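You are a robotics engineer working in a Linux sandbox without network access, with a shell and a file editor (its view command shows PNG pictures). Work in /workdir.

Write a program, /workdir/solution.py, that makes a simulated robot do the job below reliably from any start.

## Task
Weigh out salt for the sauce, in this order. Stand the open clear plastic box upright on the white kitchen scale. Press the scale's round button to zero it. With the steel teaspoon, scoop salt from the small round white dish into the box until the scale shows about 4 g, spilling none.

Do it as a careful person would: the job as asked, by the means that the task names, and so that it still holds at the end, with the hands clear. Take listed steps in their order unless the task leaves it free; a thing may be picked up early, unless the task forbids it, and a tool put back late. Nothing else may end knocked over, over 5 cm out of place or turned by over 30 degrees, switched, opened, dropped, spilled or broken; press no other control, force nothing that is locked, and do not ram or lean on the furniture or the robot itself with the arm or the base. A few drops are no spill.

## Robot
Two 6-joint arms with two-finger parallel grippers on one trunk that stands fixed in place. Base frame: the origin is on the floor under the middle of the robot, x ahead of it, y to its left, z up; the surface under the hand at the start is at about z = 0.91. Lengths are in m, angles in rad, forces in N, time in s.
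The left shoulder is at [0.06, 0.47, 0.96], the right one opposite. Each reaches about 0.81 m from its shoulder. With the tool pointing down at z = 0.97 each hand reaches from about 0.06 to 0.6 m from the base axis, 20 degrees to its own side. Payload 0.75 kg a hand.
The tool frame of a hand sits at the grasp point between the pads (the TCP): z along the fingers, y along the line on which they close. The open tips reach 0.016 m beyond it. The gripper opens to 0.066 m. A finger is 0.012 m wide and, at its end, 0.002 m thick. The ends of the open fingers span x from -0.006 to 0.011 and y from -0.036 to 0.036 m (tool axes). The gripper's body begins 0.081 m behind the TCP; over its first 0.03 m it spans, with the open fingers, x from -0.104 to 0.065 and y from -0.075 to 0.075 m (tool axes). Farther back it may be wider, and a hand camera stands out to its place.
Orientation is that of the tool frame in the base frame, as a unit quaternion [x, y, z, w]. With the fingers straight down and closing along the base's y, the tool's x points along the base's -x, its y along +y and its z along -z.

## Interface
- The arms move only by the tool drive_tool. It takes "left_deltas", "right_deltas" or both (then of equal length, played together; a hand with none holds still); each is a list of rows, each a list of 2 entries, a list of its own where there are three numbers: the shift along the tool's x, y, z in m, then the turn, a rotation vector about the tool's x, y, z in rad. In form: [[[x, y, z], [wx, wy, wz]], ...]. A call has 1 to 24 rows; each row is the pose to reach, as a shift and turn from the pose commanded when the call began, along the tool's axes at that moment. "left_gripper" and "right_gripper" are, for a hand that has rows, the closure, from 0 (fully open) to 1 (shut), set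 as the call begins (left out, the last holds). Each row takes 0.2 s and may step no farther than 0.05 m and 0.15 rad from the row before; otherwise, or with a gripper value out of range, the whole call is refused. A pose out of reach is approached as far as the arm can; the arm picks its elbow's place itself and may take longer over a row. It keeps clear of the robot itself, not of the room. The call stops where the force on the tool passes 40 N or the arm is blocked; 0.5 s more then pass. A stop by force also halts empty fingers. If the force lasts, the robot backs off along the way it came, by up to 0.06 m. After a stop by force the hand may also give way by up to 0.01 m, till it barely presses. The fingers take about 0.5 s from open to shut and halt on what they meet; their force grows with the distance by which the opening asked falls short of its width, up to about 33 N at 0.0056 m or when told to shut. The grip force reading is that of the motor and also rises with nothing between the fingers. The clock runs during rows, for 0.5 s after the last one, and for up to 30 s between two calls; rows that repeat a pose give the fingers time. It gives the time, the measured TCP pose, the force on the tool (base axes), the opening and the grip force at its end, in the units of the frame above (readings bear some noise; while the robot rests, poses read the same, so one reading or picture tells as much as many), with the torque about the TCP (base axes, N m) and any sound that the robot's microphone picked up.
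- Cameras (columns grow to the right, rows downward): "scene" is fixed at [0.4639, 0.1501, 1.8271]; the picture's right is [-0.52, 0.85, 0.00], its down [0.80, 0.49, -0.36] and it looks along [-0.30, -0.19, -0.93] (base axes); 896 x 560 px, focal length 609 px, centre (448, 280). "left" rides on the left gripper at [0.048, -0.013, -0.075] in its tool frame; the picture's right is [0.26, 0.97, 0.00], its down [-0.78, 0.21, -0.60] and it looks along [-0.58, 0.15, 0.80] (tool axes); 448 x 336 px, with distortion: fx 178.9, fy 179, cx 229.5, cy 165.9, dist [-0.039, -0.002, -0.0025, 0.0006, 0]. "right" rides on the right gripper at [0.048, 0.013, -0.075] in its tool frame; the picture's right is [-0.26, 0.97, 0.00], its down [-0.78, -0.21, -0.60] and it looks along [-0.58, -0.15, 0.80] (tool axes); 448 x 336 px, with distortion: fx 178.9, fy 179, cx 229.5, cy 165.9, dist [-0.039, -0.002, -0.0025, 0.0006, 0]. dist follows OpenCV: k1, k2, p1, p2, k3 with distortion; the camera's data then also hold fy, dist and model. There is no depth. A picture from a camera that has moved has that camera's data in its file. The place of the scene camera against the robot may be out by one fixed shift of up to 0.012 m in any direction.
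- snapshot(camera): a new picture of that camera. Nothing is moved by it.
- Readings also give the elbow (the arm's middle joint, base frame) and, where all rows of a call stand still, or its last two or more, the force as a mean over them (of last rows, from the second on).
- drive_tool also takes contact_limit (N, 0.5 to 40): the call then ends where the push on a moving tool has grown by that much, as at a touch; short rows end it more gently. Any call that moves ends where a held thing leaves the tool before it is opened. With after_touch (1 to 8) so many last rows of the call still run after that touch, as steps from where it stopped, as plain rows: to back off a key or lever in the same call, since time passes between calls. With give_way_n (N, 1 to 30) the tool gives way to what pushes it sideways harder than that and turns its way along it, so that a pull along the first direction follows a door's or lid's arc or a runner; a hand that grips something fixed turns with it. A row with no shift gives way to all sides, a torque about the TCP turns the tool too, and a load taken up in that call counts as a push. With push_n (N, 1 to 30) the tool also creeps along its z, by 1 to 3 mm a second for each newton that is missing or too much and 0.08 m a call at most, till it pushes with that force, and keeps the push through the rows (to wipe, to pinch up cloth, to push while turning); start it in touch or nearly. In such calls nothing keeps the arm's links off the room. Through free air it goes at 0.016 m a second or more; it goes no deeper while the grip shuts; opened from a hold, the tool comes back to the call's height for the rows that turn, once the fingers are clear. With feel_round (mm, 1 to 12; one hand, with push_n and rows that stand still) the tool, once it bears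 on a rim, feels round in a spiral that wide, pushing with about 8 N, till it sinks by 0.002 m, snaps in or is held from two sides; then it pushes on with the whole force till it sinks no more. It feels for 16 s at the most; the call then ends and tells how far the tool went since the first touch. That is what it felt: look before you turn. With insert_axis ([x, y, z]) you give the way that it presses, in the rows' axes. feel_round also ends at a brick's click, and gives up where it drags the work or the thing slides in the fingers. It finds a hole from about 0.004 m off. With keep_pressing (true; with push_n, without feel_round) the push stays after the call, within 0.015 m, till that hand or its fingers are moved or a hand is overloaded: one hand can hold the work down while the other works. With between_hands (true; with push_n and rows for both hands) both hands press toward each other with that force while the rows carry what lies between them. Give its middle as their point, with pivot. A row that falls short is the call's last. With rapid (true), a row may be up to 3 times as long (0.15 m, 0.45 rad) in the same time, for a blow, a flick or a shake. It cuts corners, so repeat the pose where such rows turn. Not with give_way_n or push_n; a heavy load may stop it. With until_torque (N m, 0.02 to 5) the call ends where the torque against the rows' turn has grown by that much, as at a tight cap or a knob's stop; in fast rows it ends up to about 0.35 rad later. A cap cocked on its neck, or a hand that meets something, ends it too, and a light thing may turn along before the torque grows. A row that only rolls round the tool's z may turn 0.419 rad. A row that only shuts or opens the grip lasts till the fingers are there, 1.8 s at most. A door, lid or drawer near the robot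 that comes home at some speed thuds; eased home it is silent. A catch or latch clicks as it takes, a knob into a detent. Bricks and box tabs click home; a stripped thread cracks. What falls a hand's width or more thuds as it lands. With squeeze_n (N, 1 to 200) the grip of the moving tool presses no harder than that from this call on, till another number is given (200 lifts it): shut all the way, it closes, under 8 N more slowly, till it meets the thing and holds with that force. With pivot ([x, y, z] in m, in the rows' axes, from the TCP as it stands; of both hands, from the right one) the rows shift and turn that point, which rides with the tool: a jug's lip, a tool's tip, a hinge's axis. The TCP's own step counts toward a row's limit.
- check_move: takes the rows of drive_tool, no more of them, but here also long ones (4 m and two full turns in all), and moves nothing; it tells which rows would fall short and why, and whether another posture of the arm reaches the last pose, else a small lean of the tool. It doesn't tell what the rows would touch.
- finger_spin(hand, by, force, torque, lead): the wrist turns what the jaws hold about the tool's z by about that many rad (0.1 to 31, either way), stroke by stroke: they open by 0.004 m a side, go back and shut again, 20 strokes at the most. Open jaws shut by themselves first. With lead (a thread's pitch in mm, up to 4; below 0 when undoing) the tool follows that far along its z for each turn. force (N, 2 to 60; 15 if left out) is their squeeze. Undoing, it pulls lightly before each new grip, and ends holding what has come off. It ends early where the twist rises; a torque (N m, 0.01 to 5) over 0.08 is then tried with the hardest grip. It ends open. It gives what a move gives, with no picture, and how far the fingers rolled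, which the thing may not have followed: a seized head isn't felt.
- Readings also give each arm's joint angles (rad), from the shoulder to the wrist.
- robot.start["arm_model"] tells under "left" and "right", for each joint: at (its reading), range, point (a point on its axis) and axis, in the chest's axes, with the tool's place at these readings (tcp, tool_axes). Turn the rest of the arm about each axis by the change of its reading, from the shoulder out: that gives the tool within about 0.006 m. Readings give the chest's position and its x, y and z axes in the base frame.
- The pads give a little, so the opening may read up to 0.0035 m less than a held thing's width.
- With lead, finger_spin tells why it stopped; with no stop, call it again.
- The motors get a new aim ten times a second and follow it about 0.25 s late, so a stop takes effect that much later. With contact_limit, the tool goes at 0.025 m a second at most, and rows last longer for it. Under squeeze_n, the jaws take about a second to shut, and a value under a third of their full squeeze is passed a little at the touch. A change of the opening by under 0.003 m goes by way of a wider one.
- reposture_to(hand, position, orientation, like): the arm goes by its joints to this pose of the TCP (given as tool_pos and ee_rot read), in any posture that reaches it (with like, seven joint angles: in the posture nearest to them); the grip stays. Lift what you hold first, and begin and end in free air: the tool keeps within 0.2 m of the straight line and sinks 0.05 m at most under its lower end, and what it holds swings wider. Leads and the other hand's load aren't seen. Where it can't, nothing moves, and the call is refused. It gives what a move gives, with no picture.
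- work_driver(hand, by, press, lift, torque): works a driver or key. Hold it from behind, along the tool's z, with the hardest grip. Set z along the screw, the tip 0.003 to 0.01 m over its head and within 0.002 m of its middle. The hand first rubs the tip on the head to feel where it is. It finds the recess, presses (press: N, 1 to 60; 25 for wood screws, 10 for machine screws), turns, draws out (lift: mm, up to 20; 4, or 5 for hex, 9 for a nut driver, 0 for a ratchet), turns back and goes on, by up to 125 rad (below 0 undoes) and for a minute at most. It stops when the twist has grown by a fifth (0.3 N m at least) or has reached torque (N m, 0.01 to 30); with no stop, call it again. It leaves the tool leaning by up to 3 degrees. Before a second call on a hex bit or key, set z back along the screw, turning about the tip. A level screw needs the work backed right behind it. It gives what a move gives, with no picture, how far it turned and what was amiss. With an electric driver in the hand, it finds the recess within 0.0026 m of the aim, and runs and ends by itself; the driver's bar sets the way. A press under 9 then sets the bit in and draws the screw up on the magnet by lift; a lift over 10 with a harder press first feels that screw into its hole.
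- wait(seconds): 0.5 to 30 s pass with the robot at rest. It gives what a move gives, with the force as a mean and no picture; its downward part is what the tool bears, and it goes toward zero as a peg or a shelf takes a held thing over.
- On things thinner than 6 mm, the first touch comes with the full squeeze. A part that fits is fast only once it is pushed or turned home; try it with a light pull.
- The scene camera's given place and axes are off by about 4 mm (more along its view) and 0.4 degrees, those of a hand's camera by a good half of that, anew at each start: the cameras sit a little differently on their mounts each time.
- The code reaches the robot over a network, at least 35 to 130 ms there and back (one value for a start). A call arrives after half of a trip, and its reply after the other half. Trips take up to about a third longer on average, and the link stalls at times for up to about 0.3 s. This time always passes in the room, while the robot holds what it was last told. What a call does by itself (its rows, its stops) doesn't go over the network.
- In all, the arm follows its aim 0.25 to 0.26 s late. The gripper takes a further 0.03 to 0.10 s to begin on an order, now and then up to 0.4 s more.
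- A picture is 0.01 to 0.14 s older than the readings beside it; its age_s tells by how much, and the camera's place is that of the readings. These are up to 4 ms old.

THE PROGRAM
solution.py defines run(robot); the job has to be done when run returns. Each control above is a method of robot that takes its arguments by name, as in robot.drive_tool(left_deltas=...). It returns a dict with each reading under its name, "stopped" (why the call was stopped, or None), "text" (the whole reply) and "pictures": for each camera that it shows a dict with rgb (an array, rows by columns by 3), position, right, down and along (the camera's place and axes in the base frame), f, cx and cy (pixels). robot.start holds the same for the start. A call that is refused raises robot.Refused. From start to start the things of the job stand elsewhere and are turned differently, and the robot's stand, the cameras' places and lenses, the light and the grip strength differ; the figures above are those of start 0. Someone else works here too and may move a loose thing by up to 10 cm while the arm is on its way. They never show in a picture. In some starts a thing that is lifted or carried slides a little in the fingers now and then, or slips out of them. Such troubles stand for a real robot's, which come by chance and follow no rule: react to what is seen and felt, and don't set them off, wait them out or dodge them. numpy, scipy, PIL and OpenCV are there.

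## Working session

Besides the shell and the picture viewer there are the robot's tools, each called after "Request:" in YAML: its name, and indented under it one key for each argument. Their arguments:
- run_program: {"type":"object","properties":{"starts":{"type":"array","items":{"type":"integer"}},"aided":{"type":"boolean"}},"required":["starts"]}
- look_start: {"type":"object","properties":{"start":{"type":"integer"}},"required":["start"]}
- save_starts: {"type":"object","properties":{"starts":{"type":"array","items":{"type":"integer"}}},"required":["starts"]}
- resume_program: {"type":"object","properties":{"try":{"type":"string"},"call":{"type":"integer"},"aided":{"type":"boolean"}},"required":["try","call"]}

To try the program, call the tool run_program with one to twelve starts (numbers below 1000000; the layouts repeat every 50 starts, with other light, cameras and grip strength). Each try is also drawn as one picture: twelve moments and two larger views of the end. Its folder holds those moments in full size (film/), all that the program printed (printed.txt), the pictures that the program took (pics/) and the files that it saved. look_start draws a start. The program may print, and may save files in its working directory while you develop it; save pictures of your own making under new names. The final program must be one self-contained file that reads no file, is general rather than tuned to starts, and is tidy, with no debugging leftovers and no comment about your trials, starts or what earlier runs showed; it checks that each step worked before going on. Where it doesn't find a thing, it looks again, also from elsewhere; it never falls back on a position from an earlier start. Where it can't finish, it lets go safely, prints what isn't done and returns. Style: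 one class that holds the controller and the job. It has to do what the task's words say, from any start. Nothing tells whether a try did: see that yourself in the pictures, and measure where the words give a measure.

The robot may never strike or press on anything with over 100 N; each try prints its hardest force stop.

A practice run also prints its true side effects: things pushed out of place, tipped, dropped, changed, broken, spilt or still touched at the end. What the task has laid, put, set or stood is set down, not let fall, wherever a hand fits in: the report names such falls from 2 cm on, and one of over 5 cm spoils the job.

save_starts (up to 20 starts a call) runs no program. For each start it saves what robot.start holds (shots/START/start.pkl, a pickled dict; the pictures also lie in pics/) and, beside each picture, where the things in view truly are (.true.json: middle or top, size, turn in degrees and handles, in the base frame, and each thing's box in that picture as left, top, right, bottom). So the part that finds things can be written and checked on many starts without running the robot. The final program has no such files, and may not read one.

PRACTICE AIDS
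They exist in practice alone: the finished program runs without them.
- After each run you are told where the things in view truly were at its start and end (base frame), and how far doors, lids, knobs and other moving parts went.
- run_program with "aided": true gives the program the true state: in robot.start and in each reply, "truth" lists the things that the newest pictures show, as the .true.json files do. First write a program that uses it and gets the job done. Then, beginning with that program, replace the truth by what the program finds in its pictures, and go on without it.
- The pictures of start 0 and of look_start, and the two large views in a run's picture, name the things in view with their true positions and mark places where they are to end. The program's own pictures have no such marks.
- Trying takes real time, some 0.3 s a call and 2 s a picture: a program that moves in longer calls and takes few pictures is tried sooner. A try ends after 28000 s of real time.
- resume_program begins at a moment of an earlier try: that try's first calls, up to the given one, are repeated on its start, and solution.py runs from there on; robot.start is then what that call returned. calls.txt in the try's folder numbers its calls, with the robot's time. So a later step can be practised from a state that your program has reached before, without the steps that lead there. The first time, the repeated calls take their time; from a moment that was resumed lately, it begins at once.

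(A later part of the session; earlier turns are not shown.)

```bash
cd /workdir && cat src/p4_find.py
```

```text
# ---------------------------------------------------------- finding things

def rounded_outline(half_x, half_y, corner, height, spacing=0.007):
    """Evenly spaced points round a rounded rectangle, counterclockwise."""
    turn = np.linspace(0, 2 * np.pi, 65)[:-1] + np.pi / 64
    ring = np.c_[np.cos(turn), np.sin(turn)]
    ring = ring * corner + np.sign(ring) * [half_x - corner, half_y - corner]
    return resampled(np.c_[ring, np.full(len(ring), height)], spacing)


def resampled(loop, spacing):
    loop = np.vstack([loop, loop[:1]])
    along = np.r_[0, np.cumsum(norm(np.diff(loop, axis=0), axis=1))]
    stops = np.linspace(0, along[-1], int(along[-1] / spacing), endpoint=False)
    return np.transpose([np.interp(stops, along, column) for column in loop.T])


def edge_model(loops, cue, contrast, height, turn, least):
    """Edge points with normals toward the lighter side, which lies left of each loop."""
    tangents = np.vstack([np.roll(loop, -1, 0) - np.roll(loop, 1, 0) for loop in loops])
    return Record(points=np.vstack(loops), normals=unit(np.cross(EZ, tangents)), cue=cue,
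                  contrast=contrast, height=height, turn=turn, least=least)


def make_models():
    """How each thing shows: its edges, in which mix of brightness and paleness, and how surely."""
    def rim(name, inset=0.0):
        shape = SHAPES[name]
        return rounded_outline(shape.half_x - inset, shape.half_y - inset, shape.corner - inset, shape.height)

    button = rounded_outline(0.009, 0.009, 0.009, 0.0, 0.003)[::-1] + BUTTON
    display = rounded_outline(0.012, 0.030, 0.001, 0.0)[::-1] + DISPLAY
    return {
        "scale": edge_model([rim("scale"), button, display], (1.0, 0.0), 0.25, 0.018, 2 * np.pi, 0.55),
        "box": edge_model([rim("box"), rim("box", 0.005)[::-2]], (0.6, 1.0), 0.08, 0.061, np.pi, 0.62),
        "seated box": edge_model([rim("box")], (0.6, 1.0), 0.08, 0.061, np.pi, 0.62),
        "dish": edge_model([rim("dish"), rim("dish", 0.005)[::-1]], (1.0, 0.0), 0.2, 0.046, 0.0, 0.55),
        "spoon": edge_model([spoon_outline(16, 36)[::-1]], (0.0, 1.0), 0.07, 0.007, 2 * np.pi, 0.62),
    }


def paleness(view):
    """How much bluer than the brown counter each pixel is."""
    blue = smooth(np.log((view.rgb[..., 2] + 8) / (view.rgb[..., 0] + 8)), 0.6)
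    return blue - np.percentile(smooth(blue, 3.0)[view.free > 0], 15)


def cue_view(model, view, scale):
    """The view as a mix of brightness and of being grey, that is neither brown nor blue.

    In front of the white scale, clear plastic shows only by a faint blue, which is boosted.
    """
    pale, free = paleness(view), view.free
    image = model.cue[0] * smooth(np.log(view.rgb.mean(2) + 8), 0.6) + model.cue[1] * np.minimum(pale, 1.0 - pale)
    if scale is not None:
        rays = lens_rays(view, np.indices(pale.shape)[::-1, ::4, ::4].reshape(2, -1).T + 1.5)
        behind = apply(inv(scale), on_plane(view.frame, rays, COUNTER + PAN[2]))
        side = outline_distance(behind, SHAPES["scale"]).reshape(pale[::4, ::4].shape)
        side = cv2.resize(side, pale.shape[::-1])
        image, free = np.where(side < 0, 10 * pale, image), free * (np.abs(side) > 0.004)
    return Record(**{**vars(view), "image": image, "free": free})


def trust(view, points):
    """How much a view counts at each point: by its detail there, and not where hidden or glaring."""
    rays = points - view.frame[:3, 3]
    detail = view.lens[0, 0] ** 2 * np.abs(rays[..., 2]) / norm(rays, axis=-1) ** 3 * 1e-6
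    rgb, seen = sample(view, points)
    return np.float32(np.minimum(detail, 1.5) * seen * np.clip((252 - rgb.max(-1)) / 30, 0.05, 1))


def rough_places(model, views, frame, reach, swing, count):
    """The likeliest poses of a thing near a pose, from the views' joint edges."""
    step, margin = 0.002, int(norm(model.points[:, :2], axis=1).max() / 0.002) + 2
    points = grid(moved(frame, EZ * model.height), *(np.broadcast_to(reach, 2) + margin * step), step)
    slopes, total = 0, 0.02
    for view in views:
        weight = cv2.erode(trust(view, points), np.ones((5, 5)))
        values = smooth(sample(view, points, view.image)[0], 0.7)
        slopes, total = slopes + np.array(np.gradient(values)) * weight, total + weight
    edges = [np.float32(np.tanh(2 * (np.cos(way) * slopes[0] + np.sin(way) * slopes[1]) / total / model.contrast))
             for way in np.arange(32) * np.pi / 16]
    rows, columns = np.array(points.shape[:2]) - 2 * margin
    best, yaws = np.full((rows, columns), -np.inf), np.zeros((rows, columns))
    turns = int(min(swing, model.turn / 2) / 0.06)
    for yaw in np.arange(-turns, turns + 1) * 0.06:
        score = np.zeros((rows, columns), np.float32)
        shifts = np.round(model.points @ rot(EZ * yaw).T / step).astype(int) + margin
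        facing = np.round((np.arctan2(model.normals[:, 1], model.normals[:, 0]) + yaw) * 16 / np.pi)
        for (i, j, _), way in zip(shifts, facing.astype(int) % 32):
            score += edges[way][i:i + rows, j:j + columns]
        yaws[score > best] = yaw
        best = np.maximum(best, score)
    places = []
    for _ in range(count):
        i, j = np.unravel_index(best.argmax(), best.shape)
        places.append(pose(frame[:3, :3] @ rot(EZ * yaws[i, j]), points[i + margin, j + margin] - EZ * model.height))
        best[max(i - 5, 0):i + 6, max(j - 5, 0):j + 6] = -np.inf
    return places


def fit_edges(model, views, frame, freedoms=FLAT_MOVES):
    """The pose near this one that fits the views best, how well (0 to 1), and the share in sight."""
    probes = model.points + np.multiply.outer([0.0007, 0.0018, -0.0007, -0.0018], model.normals)
    for size in (2.0, 0.6):
        weights = np.array([trust(view, apply(frame, probes)).min(0) for view in views])
        total = weights.sum(0)
        if np.mean(total > 0) < 0.1:
            return Record(frame=frame, score=0.0, seen=0.0)

        def misfit(shifts):
            points = apply(frame @ small_pose(shifts @ freedoms), probes)
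            steps = sum(weight * ([0.5, 0.5, -0.5, -0.5] @ sample(view, points, view.image)[0])
                        for view, weight in zip(views, weights) if weight.any())
            return -np.tanh(steps[total > 0] / total[total > 0] / model.contrast).mean()

        simplex = size * np.vstack([np.zeros(len(freedoms)), np.eye(len(freedoms))])
        fit = minimize(misfit, simplex[0], method="Nelder-Mead",
                       options=dict(initial_simplex=simplex, xatol=0.1, fatol=0.002))
        frame = frame @ small_pose(fit.x @ freedoms)
    return Record(frame=frame, score=-fit.fun, seen=np.mean(total > 0))


def best_fit(model, views, frame, reach, swing, count, scale=None):
    """The best fit near a pose; its lead tells by how much it passes as the thing."""
    views = [cue_view(model, view, scale) for view in views]
    fits = [fit_edges(model, views, place) for place in rough_places(model, views, frame, reach, swing, count)]
    for fit in fits:
        fit.lead = fit.score * min(1.0, fit.seen / 0.6) - model.least
    return max(fits, key=lambda fit: fit.lead)


def bare_counter(views):
    """For each cell of the work area, how far the counter's own colour reaches round it."""
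    points = grid(WORK_MIDDLE, *WORK_REACH, MAP_STEP)
    votes = 0
    for view in views:
        brown = np.abs(smooth(sample(view, points, paleness(view))[0], 1.5)) < 0.12
        votes = votes + trust(view, points) * (brown - 0.3)
    bare = cv2.medianBlur(np.uint8(votes > 0), 13)
    return cv2.distanceTransform(bare, cv2.DIST_L2, 3) * MAP_STEP


def glyph_picture(strokes):
    """A character of the display, at two pixels to the millimetre."""
    picture = np.zeros((46 * 4, 26 * 4), np.uint8)
    for stroke in strokes.split("/"):
        points = np.array([[int(digit, 36) for digit in point] for point in stroke.split()])
        cv2.polylines(picture, [np.int32(8 * points + 20)], False, 255, 21)
    return smooth(cv2.resize(picture, (26, 46), interpolation=cv2.INTER_AREA).astype(np.float32), 1.3)


def read_grams(view, scale):
    """The number on the scale's display, or None where it can't be made out."""
    rgb, seen = sample(view, grid(scale @ pose(rot(EZ * np.pi), DISPLAY), 0.018, 0.045, 0.0005))
    grey = smooth(rgb.mean(2), 0.7)
    ink = 1 - grey / (cv2.morphologyEx(grey, cv2.MORPH_CLOSE, np.ones((13, 13))) + 1)
    scores = {key: cv2.matchTemplate(ink, glyph_picture(strokes), cv2.TM_CCOEFF_NORMED)
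              for key, strokes in GLYPHS.items()}
    units = scores.pop("g")[:, 80:]
    row, column = np.unravel_index(units.argmax(), units.shape)
    if units.max() < 0.75:
        return None
    text, rows = "", slice(max(row - 2, 0), row + 3)
    for left in np.arange(column + 80 - 36.5, 2, -23.6).astype(int):
        cell = np.s_[row + 2:row + 34, left + 3:left + 23]
        if not seen[cell].all():
            return None
        if text and np.percentile(ink[cell], 95) < 0.5 * np.percentile(ink, 98):
            break
        ranks = sorted((score[rows, left - 2:left + 4].max(), key) for key, score in scores.items())
        if 1 - ranks[-1][0] > min(0.25, 0.75 * (1 - ranks[-2][0])):
            return None
        text = ranks[-1][1] + text
    return int(text) if text.removeprefix("-").isdigit() else None
```

```bash
cd /workdir && cat src/p5_ctl.py src/p6_plan.py
```

```text
class SaltWeigher:
    """The controller of both arms and the job."""

    def __init__(self, robot):
        self.robot = robot
        self.reply = robot.start
        self.scene = None
        self.scene_errors = np.zeros(6)
        self.calibrated = False
        self.models = make_models()
        self.places = {}
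        self.misses = {}
        self.bare = None
        self.spoon_home = None
        self.spoon_loaded = False
        self.weights = []
        self.arms = {hand: self.make_arm(hand) for hand in HANDS}

    # ---------------------------------------------------------------- arms

    def make_arm(self, hand):
        model = self.reply["arm_model"][hand]
        chest = np.array(self.reply["chest position"])
        read = self.read_pose(hand)
        return Record(
            at=np.array(model["at"])[JOINTS], range=np.array(model["range"])[JOINTS],
            point=np.array(model["point"])[JOINTS] + chest, axis=unit(np.array(model["axis"])[JOINTS]),
            home=pose(nearest_rotation(np.transpose(model["tool_axes"])), model["tcp"] + chest),
            mount=inv(read) @ make_view(self.reply["pictures"][hand]).given,
            command=read, lag=FRICTION_LAG.copy(), errors=np.zeros(len(ARM_SPREAD)), matches=[], held=None)

    def read_pose(self, hand):
        turn = Rotation.from_quat(self.reply[hand + "_ee_rot"]).as_matrix()
        return pose(turn, self.reply[hand + "_tool_pos"])

    def joints(self, hand):
        joints = inverse(self.arms[hand], self.read_pose(hand))
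        return np.array(self.reply[hand + "_joint angles"])[JOINTS] if joints is None else joints

    def tool(self, hand):
        return true_tool(self.arms[hand], self.joints(hand))

    def opening(self, hand):
        return self.reply[hand + "_finger_gap"]

    def send(self, hand, commands, opening=None, **options):
        """Play commanded poses, filling in rows where a step would be too long."""
        arm, rows, last = self.arms[hand], [], self.arms[hand].command
        for command in commands:
            distance, angle = gap_between(last, command)
            parts = int(max(distance / 0.048, angle / 0.145)) + 1
            rows += [blend(last, command, (k + 1) / parts) for k in range(parts)]
            last = command
        if opening is not None:
            options[hand + "_gripper"] = float(np.clip(1 - opening / FULL_OPENING, 0, 1))
        for first in range(0, len(rows), 24):
            part = rows[first:first + 24]
            steps = [inv(arm.command) @ row for row in part]
            options[hand + "_deltas"] = [[s[:3, 3].tolist(), rotvec(s[:3, :3]).tolist()] for s in steps]
            self.reply = self.robot.drive_tool(**options)
            if self.reply["stopped"]:
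                arm.command = self.read_pose(hand)
                raise RuntimeError(f"the {hand} arm was stopped: {self.reply['stopped']}")
            arm.command = part[-1]

    def follow_joints(self, hand, path, free=True, **options):
        """Go through joint readings, leading each joint by the lag that friction gives it."""
        arm = self.arms[hand]
        reached, way, commands = self.joints(hand), np.zeros(6), []
        for joints in path:
            moving = np.abs(joints - reached) > 0.002
            way = np.where(moving, np.sign(joints - reached), way)
            reached = np.where(moving, joints, reached)
            lag = np.where(way > 0, arm.lag[0], np.where(way < 0, arm.lag[1], arm.lag.mean(0)))
            commands.append(forward(arm, joints - lag))
        self.send(hand, commands + [commands[-1], forward(arm, path[-1] - arm.lag.mean(0))], **options)
        if free:
            miss = np.clip(self.joints(hand) - path[-1], -0.01, 0.01)
            arm.lag += 0.5 * miss * [way > 0, way < 0]
            arm.lag[1] = np.maximum(arm.lag[1], arm.lag[0])

    def follow(self, hand, frames, **options):
        path = [joints_for(self.arms[hand], frame, margin=-0.05) for frame in frames]
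        if any(joints is None for joints in path):
            raise RuntimeError(f"a pose is out of the {hand} arm's reach")
        self.follow_joints(hand, path, **options)

    def glide(self, hand, *goals, speed=0.1, spin=0.4, **options):
        """Move the tool along straight lines, easing in and out of each."""
        frames, start = [], self.tool(hand)
        for goal in goals:
            frames += [blend(start, goal, share) for share in eased(*gap_between(start, goal), speed, spin)]
            start = goal
        self.follow(hand, frames, **options)

    def settle(self, hand, goal, tolerance=0.0012, tries=3):
        for _ in range(tries):
            distance, angle = gap_between(self.tool(hand), goal)
            if distance < tolerance and angle < 0.012:
                return
            self.follow(hand, [goal])

    def travel(self, hand, goal, height=SAFE_HEIGHT, **options):
        """Go up, across in joint space so that the wrist unwinds, and down to the goal."""
        arm, start = self.arms[hand], self.tool(hand)
        for extra in (0.0, 0.025, 0.05, 0.08):
            stops = [self.raised(hand, frame, height + extra) for frame in (start, goal)]
            stops = [joints_for(arm, frame, margin=-0.05) for frame in stops + [goal]]
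            if any(joints is None for joints in stops):
                raise RuntimeError(f"a pose is out of the {hand} arm's reach")
            way = np.vstack([apply(true_tool(arm, joints), self.carried(hand))
                             for joints in np.linspace(*stops[:2], 12)])
            if way[:, 2].min() > height - 0.015 and self.clearance(way) > 0.012:
                break
        path = [self.joints(hand)]
        for joints in stops:
            count = int(np.abs((joints - path[-1]) * [1.5, 1.5, 1.5, 1, 1, 1]).max() / 0.1) + 1
            path += list(np.linspace(path[-1], joints, count + 1)[1:])
        self.follow_joints(hand, path[1:], **options)

    def carried(self, hand):
        """Points of the hand and of what it holds, in the tool's frame."""
        held = self.arms[hand].held
        load = [apply(inv(held.frame), held.points)] if held else []
        return np.vstack([HAND_BODY, finger_points(self.opening(hand))] + load)

    def raised(self, hand, frame, height):
        """The pose with all of the hand above the height, drawn in as far as reach demands."""
        arm = self.arms[hand]
        rise = max(0.0, height - apply(frame, self.carried(hand))[:, 2].min())
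        inward = unit((arm.point[1] - frame[:3, 3]) * [1, 1, 0])
        for back in np.arange(0, 0.16, 0.01):
            lifted = moved(frame, EZ * rise + inward * back)
            if joints_for(arm, lifted, margin=0.0) is not None:
                return lifted
        return frame

    def rise(self, hand, by, **options):
        """Lift the tool straight up, as far toward that height as it reaches."""
        for share in (1.0, 0.7, 0.4):
            goal = moved(self.tool(hand), EZ * by * share)
            if joints_for(self.arms[hand], goal, margin=-0.04) is not None:
                return self.glide(hand, goal, speed=0.06, **options)

    def grip(self, hand, opening, rows=4, **options):
        self.send(hand, [self.arms[hand].command] * rows, opening=opening, **options)

    # ------------------------------------------------------------- looking

    def look(self, camera):
        """A new picture with the camera's true pose."""
        view = make_view(self.robot.snapshot(camera=camera)["pictures"][camera])
        view.camera = camera
        if camera == "scene":
            view.frame = view.given @ small_pose(self.scene_errors)
        else:
            arm = self.arms[camera]
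            view.joints = inverse(arm, view.given @ inv(arm.mount))
            view.frame = true_camera(arm, view.joints)
            hide_own_fingers(view, true_tool(arm, view.joints), self.opening(camera))
        for hand in HANDS:
            if hand != camera:
                hide_spheres(view, arm_spheres(self.arms[hand], self.joints(hand), self.opening(hand)))
        if camera != "scene":
            self.locate(view)
        return view

    def viewpoints(self, hand, target, distance):
        """Tool poses from which the hand's camera has the target in free sight, best first."""
        arm, found = self.arms[hand], []
        outward = np.arctan2(*(target - arm.point[1])[[1, 0]])
        sight = unit([-0.3, -5 * arm.mount[1, 3], 1.0])
        for turn in np.arange(-2.5, 2.6, 0.5):
            for lean in (-0.2, 0.0, 0.2, 0.4, 0.6):
                axes = tool_down(outward + turn, lean)
                frame = pose(axes, target - axes @ (sight * distance + arm.mount[:3, 3]))
                if (apply(frame, self.carried(hand))[:, 2].min() > SAFE_HEIGHT - 0.01
                        and joints_for(arm, frame, margin=0.15) is not None):
                    found.append((abs(lean - 0.12) + 0.1 * abs(turn), frame))
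        return [frame for _, frame in sorted(found, key=lambda pair: pair[0])]

    def locate(self, view):
        """Refine a hand picture's pose on the counter's texture and keep the matches."""
        arm = self.arms[view.camera]
        if self.calibrated:
            stages = [(4, np.repeat([0.001, 0.003], 3))]
        else:
            stages = [(search, np.repeat([0.02, 0.1], 3)) for search in (40, 8, 3)]
        for search, spread in stages:
            found = match_counter(view, self.scene, search)
            if found is None:
                view.frame = true_camera(arm, view.joints)
                return False
            view.frame = fit_camera(view, *found, spread)
        chosen = np.linspace(0, len(found[0]) - 1, min(50, len(found[0]))).astype(int)
        rays = lens_rays(self.scene, project(self.scene, found[1][chosen]))
        lens = Record(lens=view.lens, dist=view.dist)
        arm.matches.append(Record(lens=lens, joints=view.joints, pixels=found[0][chosen], rays=rays))
        if self.calibrated:
            del arm.matches[KEPT_FIRST:-KEPT_LAST]
            self.calibrate([view.camera])
        return True

    def calibrate(self, hands):
        """Fit the arms' errors to the kept matches, and at first the scene camera's too."""
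        arms = [self.arms[hand] for hand in hands]
        spread = np.concatenate([ARM_SPREAD] * len(arms) + [SCENE_SPREAD] * (not self.calibrated))
        guess = np.concatenate([arm.errors for arm in arms] + [self.scene_errors] * (not self.calibrated))

        def unpack(scaled):
            *errors, rest = np.split(scaled * spread, len(ARM_SPREAD) * np.arange(1, len(arms) + 1))
            return errors, rest if len(rest) else self.scene_errors

        def misfit(scaled):
            errors, scene_errors = unpack(scaled)
            scene = self.scene.given @ small_pose(scene_errors)
            parts = [scaled]
            for arm, error in zip(arms, errors):
                for match in arm.matches:
                    pixels = project(match.lens, on_plane(scene, match.rays, COUNTER),
                                     true_camera(arm, match.joints, error))
                    parts.append((pixels - match.pixels).ravel() / 1.2)
            return np.concatenate(parts)

        fitted = least_squares(misfit, guess / spread, loss="soft_l1", f_scale=1.5,
                               max_nfev=3 if self.calibrated else 30).x
        errors, self.scene_errors = unpack(fitted)
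        for arm, error in zip(arms, errors):
            arm.errors = error
        self.scene.frame = self.scene.given @ small_pose(self.scene_errors)

    def park(self, hand):
        shoulder = self.arms[hand].point[1]
        goal = pose(tool_down(0.0), [shoulder[0] + 0.2, shoulder[1] * 1.08, 1.17])
        if gap_between(self.tool(hand), goal)[0] > 0.03:
            self.travel(hand, goal)

    def survey(self):
        """Look the counter over with all cameras and calibrate the arms on the way."""
        for hand in HANDS:
            self.park(hand)
        self.scene = self.look("scene")
        views = []
        for hand in HANDS:
            arm = self.arms[hand]
            side = np.sign(arm.point[1, 1])
            for x, y, z, yaw, lean, roll in SURVEY_POSES:
                self.travel(hand, pose(tool_down(side * yaw, lean, side * roll), [x, side * y, z]))
                views.append(self.look(hand))
            self.park(hand)
        if any(len(arm.matches) < 3 for arm in self.arms.values()):
            raise RuntimeError("the hand cameras don't recognise the counter")
        self.calibrate(HANDS)
        self.calibrated = True
        for view in views:
            view.frame = true_camera(self.arms[view.camera], view.joints)
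        views.append(self.scene)
        self.bare = bare_counter(views)
        for name in SHAPES:
            self.search(name, views)
        return True

    def fit(self, name, views, around, reach, swing=np.pi, count=4):
        if name != "box":
            return best_fit(self.models[name], views, around, reach, swing, count)
        model = self.models["seated box" if around[2, 3] > COUNTER + 0.01 else "box"]
        return best_fit(model, views, around, reach, swing, count, self.places.get("scale"))

    def search(self, name, views):
        """Note where in the work area a thing seems to be; the box may also stand on the pan."""
        areas = [(WORK_MIDDLE, WORK_REACH)]
        if name == "box" and "scale" in self.places:
            areas.append((self.places["scale"] @ pose(position=PAN), 0.07))
        fit = max((self.fit(name, views, *area) for area in areas), key=lambda fit: fit.lead)
        if fit.lead > -0.08:
            self.places[name] = fit.frame

    def look_at(self, hand, target):
        """Two near pictures of a point, from different sides."""
        frames = self.viewpoints(hand, target, 0.21) or self.viewpoints(hand, target, 0.28)
        views = []
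        if frames:
            for frame in (frames[0], max(frames[:10], key=lambda other: gap_between(other, frames[0])[1])):
                self.travel(hand, frame, **({} if self.arms[hand].held else {"opening": FULL_OPENING}))
                views.append(self.look(hand))
        return views

    def look_round(self):
        """Pictures of the whole work area from all cameras."""
        views = []
        for hand in HANDS:
            self.park(OTHER[hand])
            side = np.sign(self.arms[hand].point[1, 1])
            for x, y in ((0.33, 0.26), (0.36, 0.08), (0.52, 0.08), (0.52, 0.26)):
                views += self.look_at(hand, np.array([x, side * y, COUNTER + 0.03]))
            self.park(hand)
        return views + [self.look("scene")]

    def find(self, name, hand):
        """Fix a thing's place from near; where it isn't seen there, search wider and look again."""
        self.park(OTHER[hand])
        for attempt in range(4):
            views = []
            if name in self.places:
                views = self.look_at(hand, apply(self.places[name], EZ * self.models[name].height))
                fit = self.fit(name, views + [self.look("scene")], self.places[name], 0.016, 0.2)
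                if fit.lead > 0:
                    self.places[name] = fit.frame
                    return
            if attempt < 3:
                self.park(hand)
                views += self.look_round() if attempt else [self.look("scene")]
                self.search(name, views)
        raise LookupError(f"the {name} isn't to be seen")

    def unmoved(self, name, *cameras):
        """False if new pictures miss the thing at its place or show it elsewhere.

        A miss doesn't count if, after the last one, a near look found the thing just there.
        """
        views, place = [self.look(camera) for camera in cameras], self.places[name]
        here, best = self.fit(name, views, place, 0.008, 0.07, 1), self.fit(name, views, place, 0.1)
        elsewhere = gap_between(best.frame, place)[0] > 0.006 and best.lead > max(0.0, here.lead - 0.02)
        if not elsewhere and (here.seen < 0.25 or here.score > 0.4):
            return True
        missed, self.misses[name] = self.misses.get(name, place), place
        return missed is not place and gap_between(missed, place)[0] < 0.004

    def display_poses(self):
        """Poses of the right hand that show the display and leave the box to the left hand."""
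        frames = [self.places["scale"] @ pose(tool_down(yaw, lean), place) for yaw, lean, *place in DISPLAY_POSES]
        return [frame for frame in frames if joints_for(self.arms["right"], frame, margin=0.0) is not None]

    def grams(self):
        """What the display shows, read by the right hand's camera."""
        for _ in range(2):
            frames = sorted(self.display_poses(), key=lambda frame: gap_between(self.tool("right"), frame)[0] > 0.015)
            for frame in frames:
                if gap_between(self.tool("right"), frame)[0] > 0.015:
                    self.travel("right", frame, opening=FULL_OPENING)
                view = self.look("right")
                grams = read_grams(view, self.fit("scale", [view], self.places["scale"], 0.012, 0.07, 1).frame)
                if grams is not None:
                    return grams
            self.find("scale", "right")
        raise RuntimeError("the display can't be read")


    # ------------------------------------------------------------ planning

    def clearance(self, points, ignore=(), hollow=()):
        """The least distance from the points to the things on the counter."""
        least = 1.0
        held = [arm.held.name for arm in self.arms.values() if arm.held]
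        for name, frame in self.places.items():
            if name not in ignore and name not in held:
                shape, local = SHAPES[name], apply(inv(frame), points)
                side = outline_distance(local, shape)
                if name in hollow:
                    side = np.maximum(side, -side - shape.wall)
                least = min(least, np.maximum(side, local[:, 2] - shape.height).min())
        return least

    def room(self, hand, frames, opening, handled=()):
        """How comfortable the worst of these tool poses is: 1 at best, below 0 if it can't be taken."""
        room, fingers = 1.0, finger_points(opening)
        for frame in frames:
            joints = joints_for(self.arms[hand], frame)
            if joints is None:
                return -1.0
            body = apply(frame, HAND_BODY)
            clear = min(self.clearance(body), body[:, 2].min() - COUNTER,
                        self.clearance(apply(frame, fingers), ignore=handled))
            room = min(room, (joint_room(self.arms[hand], joints) - 0.05) / 0.3, (clear - 0.003) / 0.012)
            if room < 0:
                break
        return room

    def grasp_room(self, hand, place, grasp):
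        frame = place @ grasp.frame
        return self.room(hand, [frame, moved(frame, EZ * 0.05)], grasp.opening, [grasp.name])

    def outward(self, place):
        """The heading from the left shoulder to a place."""
        return np.arctan2(*(place[:3, 3] - self.arms["left"].point[1])[[1, 0]])

    @staticmethod
    def box_grasps():
        """Pinches on the box's walls, each with its cost."""
        shape, points = SHAPES["box"], box_points()
        spots = [([along, shape.half_y - 0.007], 0.0, abs(along) * 8) for along in (0, -0.03, 0.03)]
        spots.append(([shape.half_x - 0.007, 0.0], -np.pi / 2, 0.6))
        for half_turn, (spot, wall, cost), facing, lean in product(
                (0.0, np.pi), spots, (0.0, np.pi), (0.0, 0.25, 0.5, -0.25)):
            axes = rot(EZ * wall) @ rot(-EX * 0.11) @ tool_down(facing, lean)
            frame = pose(rot(EZ * half_turn)) @ pose(axes, [*spot, shape.height - 0.034] - axes @ FINGER_END)
            yield Record(name="box", frame=frame, opening=BOX_OPENING, points=points), cost + 0.3 * abs(lean)

    def plan_seat(self, grasp, start):
        """The box's best pose on the pan for this grasp, coming from the start, and its worth."""
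        plans, arm = [], self.arms["right"]
        for turn in (np.pi / 2, -np.pi / 2):
            seat = self.places["scale"] @ pose(rot(EZ * turn), PAN)
            first, last = (joints_for(arm, moved(place @ grasp.frame, EZ * 0.04)) for place in (start, seat))
            swing = abs(wrap(heading(seat) - heading(start)))
            if last is not None:
                unwinds = first is None or abs(last[5] - first[5]) > swing + 1.6
                plans.append((min(1.0, (joint_room(arm, last) - 0.05) / 0.3) - 0.15 * swing - 2 * unwinds, seat))
        return max(plans, key=lambda plan: plan[0], default=(None, None))

    def plan_box(self):
        """The best grasp on the box that also sets it on the pan."""
        plans = []
        for grasp, cost in self.box_grasps():
            room = self.grasp_room("right", self.places["box"], grasp)
            worth = self.plan_seat(grasp, self.places["box"])[0] if room > 0 else None
            if worth is not None:
                plans.append((worth + room - cost, grasp))
        return best_of(plans, "no grasp on the box reaches the scale")[0]

    def spoon_room(self, poses, grasp):
        return self.room("left", [spoon @ grasp.frame for spoon in poses], 0.007, ["spoon"])

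    def plan_scoop(self, grasp):
        """The dish's frame turned along the best stroke, and the steepest pitch that the arm reaches."""
        plans, dish = [], self.places["dish"]
        for aside, steepest in product((0.45, 0.3, 0.65, 0.9), (40, 36, 32, 29)):
            frame = pose(rot(EZ * (self.outward(dish) - aside)), dish[:3, 3])
            poses = stroke_poses(frame, 0.015, steepest)[::3] + [tipped(frame, 0.015, CARRY_HEIGHT, 0)]
            room = self.spoon_room(poses, grasp)
            if room > 0:
                plans.append((min(room, 0.6) + 0.03 * steepest - 0.1 * aside, frame, steepest))
        return best_of(plans, "the spoon doesn't reach into the dish")

    def plan_tipping(self, name, grasp):
        """The spoon's poses for emptying it into the dish, or into the box away from the display."""
        plans, vessel = [], self.places[name]
        if name == "box":
            spots = list(product((0.0, -0.02), (0.038, 0.05), (-1,)))
        else:
            spots = list(product((0.012,), (0.044, 0.05), (-1, 1)))
        for aside, pitch, (x, low, side) in product((0.45, 0.3, 0.15, 0.65), (32, 25, 18), spots):
            frame = pose(rot(EZ * (self.outward(vessel) - aside)), vessel[:3, 3])
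            poses = tipping_poses(frame, x, SHAPES[name].height + 0.024, low, pitch, side)
            room = self.spoon_room(poses[::3], grasp)
            if room > 0:
                steel = np.vstack([apply(spoon, grasp.points) for spoon in poses])
                room = min(room, self.clearance(steel, ["spoon"], [name]) / 0.008 - 0.3)
            if room > 0:
                plans.append((min(room, 0.7) + 0.01 * pitch + 3 * x - 8 * low - 0.1 * abs(aside - 0.4), poses))
        return best_of(plans, f"the spoon can't be emptied into the {name}")[0]

    def dosing_grasps(self):
        """Leaning grasps with which the spoon reaches into both the dish and the box, with their worth."""
        grasps = []
        for lean in (45, 49, 40):
            grasp = spoon_grasp(np.radians(lean))
            try:
                self.plan_tipping("box", grasp)
                self.plan_tipping("dish", grasp)
                grasps.append((0.05 * self.plan_scoop(grasp)[1] - 0.02 * abs(lean - 45), lean))
            except RuntimeError:
                pass
        return [(worth - 20 * (0.03 - opening), spoon_grasp(np.radians(lean), opening=opening))
                for worth, lean in grasps for opening in (0.03, 0.02)]

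    @staticmethod
    def turning_grasps():
        """Steep pinches on the spoon's neck, for laying it elsewhere, each with its cost."""
        for along, facing, lean, roll, opening in product(
                (-0.012, -0.03, 0.008), (0.0, np.pi), (0.0, 0.3, 0.6), (0.0, 0.2, -0.2, 0.4, -0.4), (0.03, 0.018)):
            if opening / 2 * abs(roll) + 0.003 < np.interp(along, HANDLE[:, 0], HANDLE[:, 2]):
                cost = 0.3 * lean + 1.2 * abs(roll) + 10 * abs(along + 0.012) + 15 * (0.03 - opening)
                yield spoon_grasp(lean, along, facing, roll, opening), cost

    def plan_turn(self, goals):
        """Of the goals, each with its worth, the best to which the spoon can be moved, and the grasp."""
        starts = [(self.grasp_room("left", self.places["spoon"], grasp), cost, grasp)
                  for grasp, cost in self.turning_grasps()]
        starts = sorted((start for start in starts if start[0] > 0), key=lambda start: start[1] - start[0])
        plans = []
        for (worth, goal), (room, cost, grasp) in product(goals, starts[:200 // len(goals)]):
            room = min(room, self.grasp_room("left", goal, grasp))
            if room > 0:
                plans.append((worth + room - cost, goal, grasp))
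        return best_of(plans, "no grasp moves the spoon to where it is needed")

    def resting_places(self, grasp, near):
        """Bare places for the spoon that the grasp reaches, with their worth, best first."""
        places = []
        for x, y, aside in product(np.arange(0.28, 0.6, 0.03), np.arange(0.08, 0.36, 0.03), (-0.6, 0.6, -1.0, 1.0)):
            place = pose(position=[x, y, COUNTER])
            place[:3, :3] = rot(EZ * (self.outward(place) + aside))
            points = apply(place, grasp.points)
            cells = np.round((points[:, :2] - WORK_MIDDLE[:2, 3] + WORK_REACH) / MAP_STEP).astype(int)
            margin = min(self.bare[tuple(np.clip(cells, 0, np.array(self.bare.shape) - 1).T)].min(),
                         self.clearance(points, ["spoon"]))
            room = min(margin / 0.025, self.grasp_room("left", place, grasp)) if margin > 0.008 else -1
            if room > 0:
                distance, angle = gap_between(place, near)
                places.append((room - 2 * distance - 0.1 * angle, place))
        return sorted(places, key=lambda pair: -pair[0])[:10]
```

```bash
cd /workdir && cat src/p7_job.py; cat tools/dev.py
```

```text
    # ------------------------------------------------------------ handling

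    def take(self, hand, grasp):
        """Grasp a thing and lift it a little."""
        name, arm = grasp.name, self.arms[hand]
        frame = self.places[name] @ grasp.frame
        over = 0.048 if name == "box" else 0.025
        self.travel(hand, self.raised(hand, frame, COUNTER + SHAPES[name].height + 0.04), opening=grasp.opening)
        self.glide(hand, moved(frame, EZ * over))
        self.settle(hand, moved(frame, EZ * over))
        if not self.unmoved(name, hand, "scene"):
            raise RuntimeError(f"the {name} was moved")
        self.glide(hand, moved(frame, EZ * 0.004), speed=0.04)
        self.settle(hand, moved(frame, EZ * 0.004))
        self.glide(hand, moved(frame, -EZ * 0.002), speed=0.02, free=False)
        self.grip(hand, 0.0, rows=6)
        arm.held = grasp
        self.check_hold(hand)
        self.rise(hand, 0.05)
        self.check_hold(hand)
        grasp.width = self.opening(hand)

    def check_hold(self, hand):
        arm = self.arms[hand]
        if not 0.0015 < self.opening(hand) < 0.012:
            name, arm.held = arm.held.name, None
            raise RuntimeError(f"the {name} isn't between the fingers")

    def set_down(self, hand, place):
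        """Lower the held thing onto a place, let go and draw back."""
        arm = self.arms[hand]
        grasp, frame = arm.held, place @ arm.held.frame
        self.glide(hand, moved(frame, EZ * 0.015), speed=0.06)
        self.settle(hand, moved(frame, EZ * 0.015), tolerance=0.002)
        self.glide(hand, frame, speed=0.02, free=False)
        if self.tool(hand)[2, 3] > frame[2, 3] + 0.002:
            self.follow(hand, [moved(frame, -EZ * 0.002)], free=False)
        self.grip(hand, grasp.opening)
        arm.held, self.places[grasp.name] = None, place
        self.rise(hand, 0.06)

    def lay_spoon(self, place):
        frame = place @ self.arms["left"].held.frame
        self.travel("left", moved(frame, EZ * 0.04), height=COUNTER + 0.045)
        self.check_hold("left")
        self.set_down("left", place)

    def keep_trying(self, step, rounds=6):
        """Run a step until it reports success; after a setback, get clear and begin it anew."""
        trouble = "it didn't work"
        for _ in range(rounds):
            try:
                if step():
                    return
            except (RuntimeError, self.robot.Refused) as setback:
                trouble = str(setback)
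                print("Trying again:", trouble)
                self.get_clear()
        raise LookupError(trouble)

    def get_clear(self):
        """Note what the hands have lost, and lift them off whatever they are close to."""
        for hand, arm in self.arms.items():
            if self.opening(hand) < 0.0015:
                arm.held = None
            if not arm.held and self.opening(hand) < 0.015:
                self.grip(hand, 0.02)
            lowest = apply(self.tool(hand), self.carried(hand))[:, 2].min()
            if lowest < COUNTER + (0.03 if arm.held and arm.held.name == "box" else 0.07):
                self.rise(hand, 0.03 if arm.held else 0.06)

    # ------------------------------------------------------------- the job

    def box_on_pan(self):
        offset = apply(inv(self.places["scale"]), self.places["box"][:3, 3]) - PAN
        turn = heading(self.places["box"]) - heading(self.places["scale"])
        return abs(offset[2]) < 0.005 and norm(offset) < 0.016 and abs(np.cos(turn)) < 0.25

    def move_box(self):
        """Stand the box on the pan; True once it is seen and weighed there."""
        arm, least = self.arms["right"], -1 if self.weights else 20
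        self.find("scale", "left" if arm.held else "right")
        if not arm.held:
            self.find("box", "right")
            if self.box_on_pan():
                return self.grams() >= least
            self.take("right", self.plan_box())
        worth, seat = self.plan_seat(arm.held, self.tool("right") @ inv(arm.held.frame))
        if seat is None:
            raise LookupError("the scale is out of reach")
        above = moved(seat @ arm.held.frame, EZ * 0.032)
        if worth > -1:
            self.glide("right", above, speed=0.08, spin=0.5)
        else:
            self.travel("right", above, height=COUNTER + 0.05)
        self.check_hold("right")
        if not self.unmoved("scale", "right", "scene"):
            raise RuntimeError("the scale was moved")
        self.set_down("right", seat)
        self.find("box", "right")
        return self.box_on_pan() and self.grams() >= least

    def keep_box_seated(self):
        if not self.unmoved("box", "scene"):
            self.keep_trying(self.move_box)
        return True

    def press_button(self):
        """Press the round button; True once the display shows zero."""
        self.keep_box_seated()
        axes = self.places["scale"][:3, :3] @ tool_down(0.5, 0.1)
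        frame = pose(axes, apply(self.places["scale"], BUTTON) - axes @ FINGER_END)
        self.travel("right", moved(frame, EZ * 0.03), height=COUNTER + 0.05, opening=0.0)
        self.settle("right", moved(frame, EZ * 0.03))
        if not self.unmoved("scale", "right", "scene"):
            self.find("scale", "right")
            raise RuntimeError("the scale was moved")
        self.glide("right", moved(frame, EZ * 0.005), speed=0.04)
        self.settle("right", moved(frame, EZ * 0.005))
        for depth in (0.002, 0.004, 0.006, 0.008):
            self.glide("right", moved(frame, -EZ * depth), speed=0.02, free=False)
            if "click" in self.reply["text"]:
                break
        self.rise("right", 0.04)
        self.robot.wait(seconds=1.0)
        return self.grams() == 0

    def fetch_spoon(self):
        """Take the spoon with a leaning grasp; where it lies badly for that, turn it first."""
        self.find("spoon", "left")
        grasps = self.dosing_grasps()
        if not grasps:
            raise LookupError("no grasp lets the spoon reach both the dish and the box")
        rooms = [(self.grasp_room("left", self.places["spoon"], grasp), worth, grasp) for worth, grasp in grasps]
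        direct = [(min(room, 0.5) + worth, grasp) for room, worth, grasp in rooms if room > 0.1]
        place = self.places["spoon"]
        if direct:
            goal, (grasp,) = None, best_of(direct, "")
        else:
            goal, grasp = self.plan_turn(self.resting_places(best_of(grasps, "")[0], place))
        self.take("left", grasp)
        if self.spoon_home is None:
            self.spoon_home = place
        if goal is not None:
            self.lay_spoon(goal)
        return goal is None

    def hover(self, spoon):
        """Carry the spoon level and gently to a pose above the rims."""
        frame = self.arms["left"].held.frame
        start, goal = (moved(place, EZ * max(0.0, COUNTER + CARRY_HEIGHT - apply(place, SPOON_TIP)[2]))
                       for place in (self.tool("left") @ inv(frame), spoon))
        self.glide("left", start @ frame, goal @ frame, spoon @ frame, speed=0.06, spin=0.3)
        self.check_hold("left")

    def scoop(self, depth):
        """Fill the spoon and shake off, over the dish, what might fall on the way."""
        frame = self.arms["left"].held.frame
        dish, steepest = self.plan_scoop(self.arms["left"].held)
        path = [spoon @ frame for spoon in stroke_poses(dish, depth, steepest)]
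        self.travel("left", tipped(dish, 0.005, CARRY_HEIGHT, 15) @ frame, height=SAFE_HEIGHT - 0.01)
        self.look("left")
        self.glide("left", tipped(dish, 0.003, 0.062, 28) @ frame, speed=0.06)
        if not self.unmoved("dish", "left", "right", "scene"):
            self.find("dish", "left")
            raise RuntimeError("the dish was moved")
        self.glide("left", path[0], speed=0.04)
        self.settle("left", path[0])
        self.spoon_loaded = True
        self.follow("left", path[1:], free=False)
        self.glide("left", *(tipped(dish, 0.016, 0.058, pitch, roll) @ frame
                             for pitch, roll in ((-3, 0), (0, 12), (0, -12), (8, 0), (0, 0))), speed=0.03, spin=0.5)
        self.check_hold("left")

    def pour(self):
        """Tip the spoon into the box bit by bit, till it is empty or the display shows enough."""
        grasp = self.arms["left"].held
        poses = self.plan_tipping("box", grasp)
        self.hover(poses[0])
        if not self.unmoved("box", "scene"):
            self.put_salt_back()
            self.keep_trying(self.move_box)
            raise RuntimeError("the box was moved")
        for count, spoon in enumerate(poses[1:], 1):
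            self.glide("left", spoon @ grasp.frame, speed=0.03, spin=0.25)
            if count >= 3 and self.weights[-1] >= TARGET_GRAMS - 2 and self.grams() >= TARGET_GRAMS:
                break
        self.spoon_loaded = count < len(poses) - 1
        self.follow("left", [spoon @ grasp.frame for spoon in np.repeat(poses[count::-1], 2, 0)])

    def put_salt_back(self):
        """Empty into the dish what is left on the spoon."""
        grasp = self.arms["left"].held
        if grasp and self.spoon_loaded:
            poses = self.plan_tipping("dish", grasp)
            self.hover(poses[0])
            self.follow("left", [spoon @ grasp.frame for spoon in np.repeat(poses + poses[::-1], 2, 0)])
        self.spoon_loaded = False

    def add_salt(self):
        """Bring one spoonful, the smaller the less is missing; True once the display shows enough."""
        self.put_salt_back()
        self.keep_box_seated()
        self.weights.append(self.grams())
        missing, repeats = TARGET_GRAMS - self.weights[-1], self.weights.count(self.weights[-1])
        if missing <= 0:
            return True
        if not self.arms["left"].held:
            self.find("dish", "left")
            self.keep_trying(self.fetch_spoon)
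        self.scoop(min({1: 0.0115, 2: 0.014}.get(missing, 0.016) + 0.001 * (repeats - 1), 0.018))
        self.pour()
        return False

    def return_spoon(self):
        """Lay the spoon where it was taken from; True once it is seen there."""
        home, held = self.spoon_home, self.arms["left"].held
        self.put_salt_back()
        self.park("right")
        if held:
            direct = self.grasp_room("left", home, held) > 0
            self.lay_spoon(home if direct else best_of(self.resting_places(held, home), "no place for the spoon")[0])
        self.find("spoon", "left")
        distance, angle = gap_between(self.places["spoon"], home)
        if distance < 0.025 and angle < 0.26:
            return True
        goal, grasp = self.plan_turn([(0.0, home)])
        self.take("left", grasp)
        self.lay_spoon(goal)
        return False

    def clear_hands(self):
        """Set down whatever is still held, where it was taken from, and draw both hands back."""
        for hand, arm in self.arms.items():
            if arm.held:
                place = self.places[arm.held.name]
                self.travel(hand, moved(place @ arm.held.frame, EZ * 0.04), height=COUNTER + 0.05)
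                self.set_down(hand, place)
            self.park(hand)
        return True

    def attempt(self, steps):
        """Do the steps in their order, and say which are left undone."""
        for number, (_, step, rounds) in enumerate(steps):
            try:
                self.keep_trying(step, rounds)
            except (LookupError, RuntimeError, self.robot.Refused) as trouble:
                print(f"Not done ({trouble}):", ", ".join(name for name, _, _ in steps[number:]))
                return

    def run(self):
        self.attempt([("finding the things", self.survey, 2),
                      ("standing the box on the scale", self.move_box, 6),
                      ("zeroing the scale", self.press_button, 5),
                      ("weighing out the salt", self.add_salt, 18)])
        if self.spoon_home is not None:
            self.attempt([("laying the spoon back", self.return_spoon, 6)])
        self.attempt([("clearing the hands", self.clear_hands, 3)])


def run(robot):
    SaltWeigher(robot).run()
"""development helpers: logging proxy, checkpoints"""
import pickle, numpy as np, copy, os
import job as J
from job import *
class Proxy:
    def __init__(s,robot,n0=0):
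        s._r=robot; s.start=robot.start; s.Refused=robot.Refused; s.n=n0; s.log=[]; s.truth={}; s._t(robot.start)
    def _t(s,r):
        for t in r.get('truth') or []: s.truth[t['name']]=t
    def __getattr__(s,name):
        f=getattr(s._r,name)
        def g(**k):
            s.n+=1; r=f(**k); s._t(r)
            s.log.append((s.n,name,{a:b for a,b in k.items() if 'deltas' not in a},{a:b for a,b in r.items() if a not in('pictures','text')}))
            return r
        return g
def pack(v):
    v=copy.copy(v); v.rgb=v.rgb.astype(np.uint8); v.free=(v.free>0.5)
    for k in list(vars(v)):
        if k not in('rgb','free') and isinstance(getattr(v,k),np.ndarray) and getattr(v,k).size>5000: delattr(v,k)
    return v
def unpack(v):
    v=copy.copy(v); v.rgb=v.rgb.astype(np.float32); v.free=v.free.astype(np.float32); return v
class Dev(J.SaltWeigher):
    def __init__(s,robot,ck=None):
        if ck is None:
            super().__init__(Proxy(robot))
        else:
            n,truth,d=pickle.load(open(ck,'rb')); s.__dict__.update(d); s.robot=Proxy(robot,n); s.robot.truth={**truth,**s.robot.truth}
        s.views=[]; s.tag=''
    def look(s,camera):
        v=super().look(camera); p=pack(v); p.tag=s.tag; p.n=s.robot.n; p.truth=copy.deepcopy(s.robot.truth)
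        p.tools={h:s.tool(h) for h in HANDS}; p.gaps={h:s.opening(h) for h in HANDS}; p.live=v; s.views.append(p); return v
    def ck(s,name):
        pickle.dump((s.robot.n,s.robot.truth,{k:v for k,v in s.__dict__.items() if k not in('robot','views')}),open(f'ck_{name}.pkl','wb')); print('ck',name,s.robot.n)
    def save(s):
        for p in s.views:
            if hasattr(p,'live'): p.frame=p.live.frame; del p.live
        pickle.dump(dict(views=s.views,log=s.robot.log,arms=s.arms,scene_errors=s.scene_errors),open('log.pkl','wb'))
    def T(s,name):
        t=s.robot.truth[name]; return pose(attitude(np.radians(t.get('yaw',0))),[*t['centre'][:2],COUNTER])
def note(*a):
    with open('notes.txt','a') as f: print(*a,file=f)
TRUE={'box':'food box','scale':'kitchen scale','dish':'salt dish','spoon':'teaspoon'}
class Job(Dev):
    "the real job, with tags, notes and checkpoints"
    count=0
    def say(s,*a): note('%4d %5.0fs'%(s.robot.n,s.reply['t']),*a)
    def fit(s,name,views,around,reach,*a):
        fit=super().fit(name,views,around,reach,*a); t=s.robot.truth.get(TRUE[name])
        s.say('    fit',name,np.max(reach),'score %.2f seen %.2f'%(fit.score,fit.seen),np.round(fit.frame[:3,3],4),'%.0f'%np.degrees(heading(fit.frame)),t and (t['centre'],t.get('yaw'),t.get('tilt'))); return fit
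    def unmoved(s,name,*cams):
        ok=super().unmoved(name,*cams); s.say('  unmoved',name,ok,'view',len(s.views)); return ok
    def grams(s):
        g=super().grams(); s.say('  grams',g); return g
    def check_hold(s,h):
        a=s.arms[h]; t=s.robot.truth.get(TRUE[a.held.name]); s.say('  hold',st(s,h)); super().check_hold(h)
    def keep_trying(s,*a):
        try: return super().keep_trying(*a)
        except Exception:
            import traceback; s.say('GAVE UP',traceback.format_exc(limit=-3).strip().replace('\n',' | ')[-400:]); raise
    def get_clear(s):
        import traceback; s.say('SETBACK',traceback.format_exc(limit=-3).strip().replace('\n',' | ')[-330:]); super().get_clear()
def _wrap(name,ck):
    f=getattr(J.SaltWeigher,name)
    def g(s,*a,**k):
        old=s.tag; s.tag=name+(' '+a[0] if a and isinstance(a[0],str) else '')
        if ck:
            s.count+=1; pickle.dump((s.robot.n,s.robot.truth,{k:v for k,v in s.__dict__.items() if k not in('robot','views')}),open(f'ck_{s.robot.n}_{name}.pkl','wb'))
        s.say(s.tag,*[x for x in a if isinstance(x,float)],'view',len(s.views))
        try: return f(s,*a,**k)
        finally: s.tag=old
    setattr(Job,name,g)
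for _n in ('move_box','press_button','fetch_spoon','add_salt','return_spoon'): _wrap(_n,True)
for _n in ('survey','find','take','set_down','scoop','pour','put_salt_back','look_round','lay_spoon','clear_hands'): _wrap(_n,False)
def load(run):
    d=pickle.load(open(f'/workdir/runs/{run}/log.pkl','rb')); d['views']=[unpack(v) for v in d['views']]; return d
def section(v,origin,ex,ey,xr,yr,step=0.00025,tick=0.01,gamma=0.7):
    "metric picture of a plane; ex to the right, ey up"
    x=np.arange(xr[0],xr[1],step); y=np.arange(yr[1],yr[0],-step)
    P=np.asarray(origin)+x[None,:,None]*np.asarray(ex)+y[:,None,None]*np.asarray(ey)
    im=cv2.remap(v.rgb,project(v,P).astype(np.float32),None,cv2.INTER_CUBIC)
    im=(255*(im.clip(0,255)/255)**gamma).astype(np.uint8)
    if tick:
        for a in np.arange(np.ceil(xr[0]/tick),xr[1]/tick):
            for b in np.arange(np.ceil(yr[0]/tick),yr[1]/tick):
                cv2.circle(im,(int(round((a*tick-xr[0])/step)),int(round((yr[1]-b*tick)/step))),2 if a==0 or b==0 else 1,(255,0,0) if a==0 or b==0 else (0,255,0),-1)
    return im
def tp(v,name):
    t=v.truth[name]; return pose(attitude(np.radians(t.get('yaw',0))),[*t['centre'][:2],COUNTER])
def truth_places(j):
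    return dict(box=j.T('food box'),scale=j.T('kitchen scale')@pose(rot(EZ*np.pi/2)),dish=j.T('salt dish'),spoon=j.T('teaspoon'))
def tr(j,n):
    t=j.robot.truth[n]; return (t.get('centre'),t.get('yaw'),t.get('tilt'),t.get('foot_top_z'))
def st(j,h): return 'gap %.4f f %.0f F %s'%(j.opening(h),j.reply[h+'_grasp_force'],j.reply[h+'_ft_force'])
```

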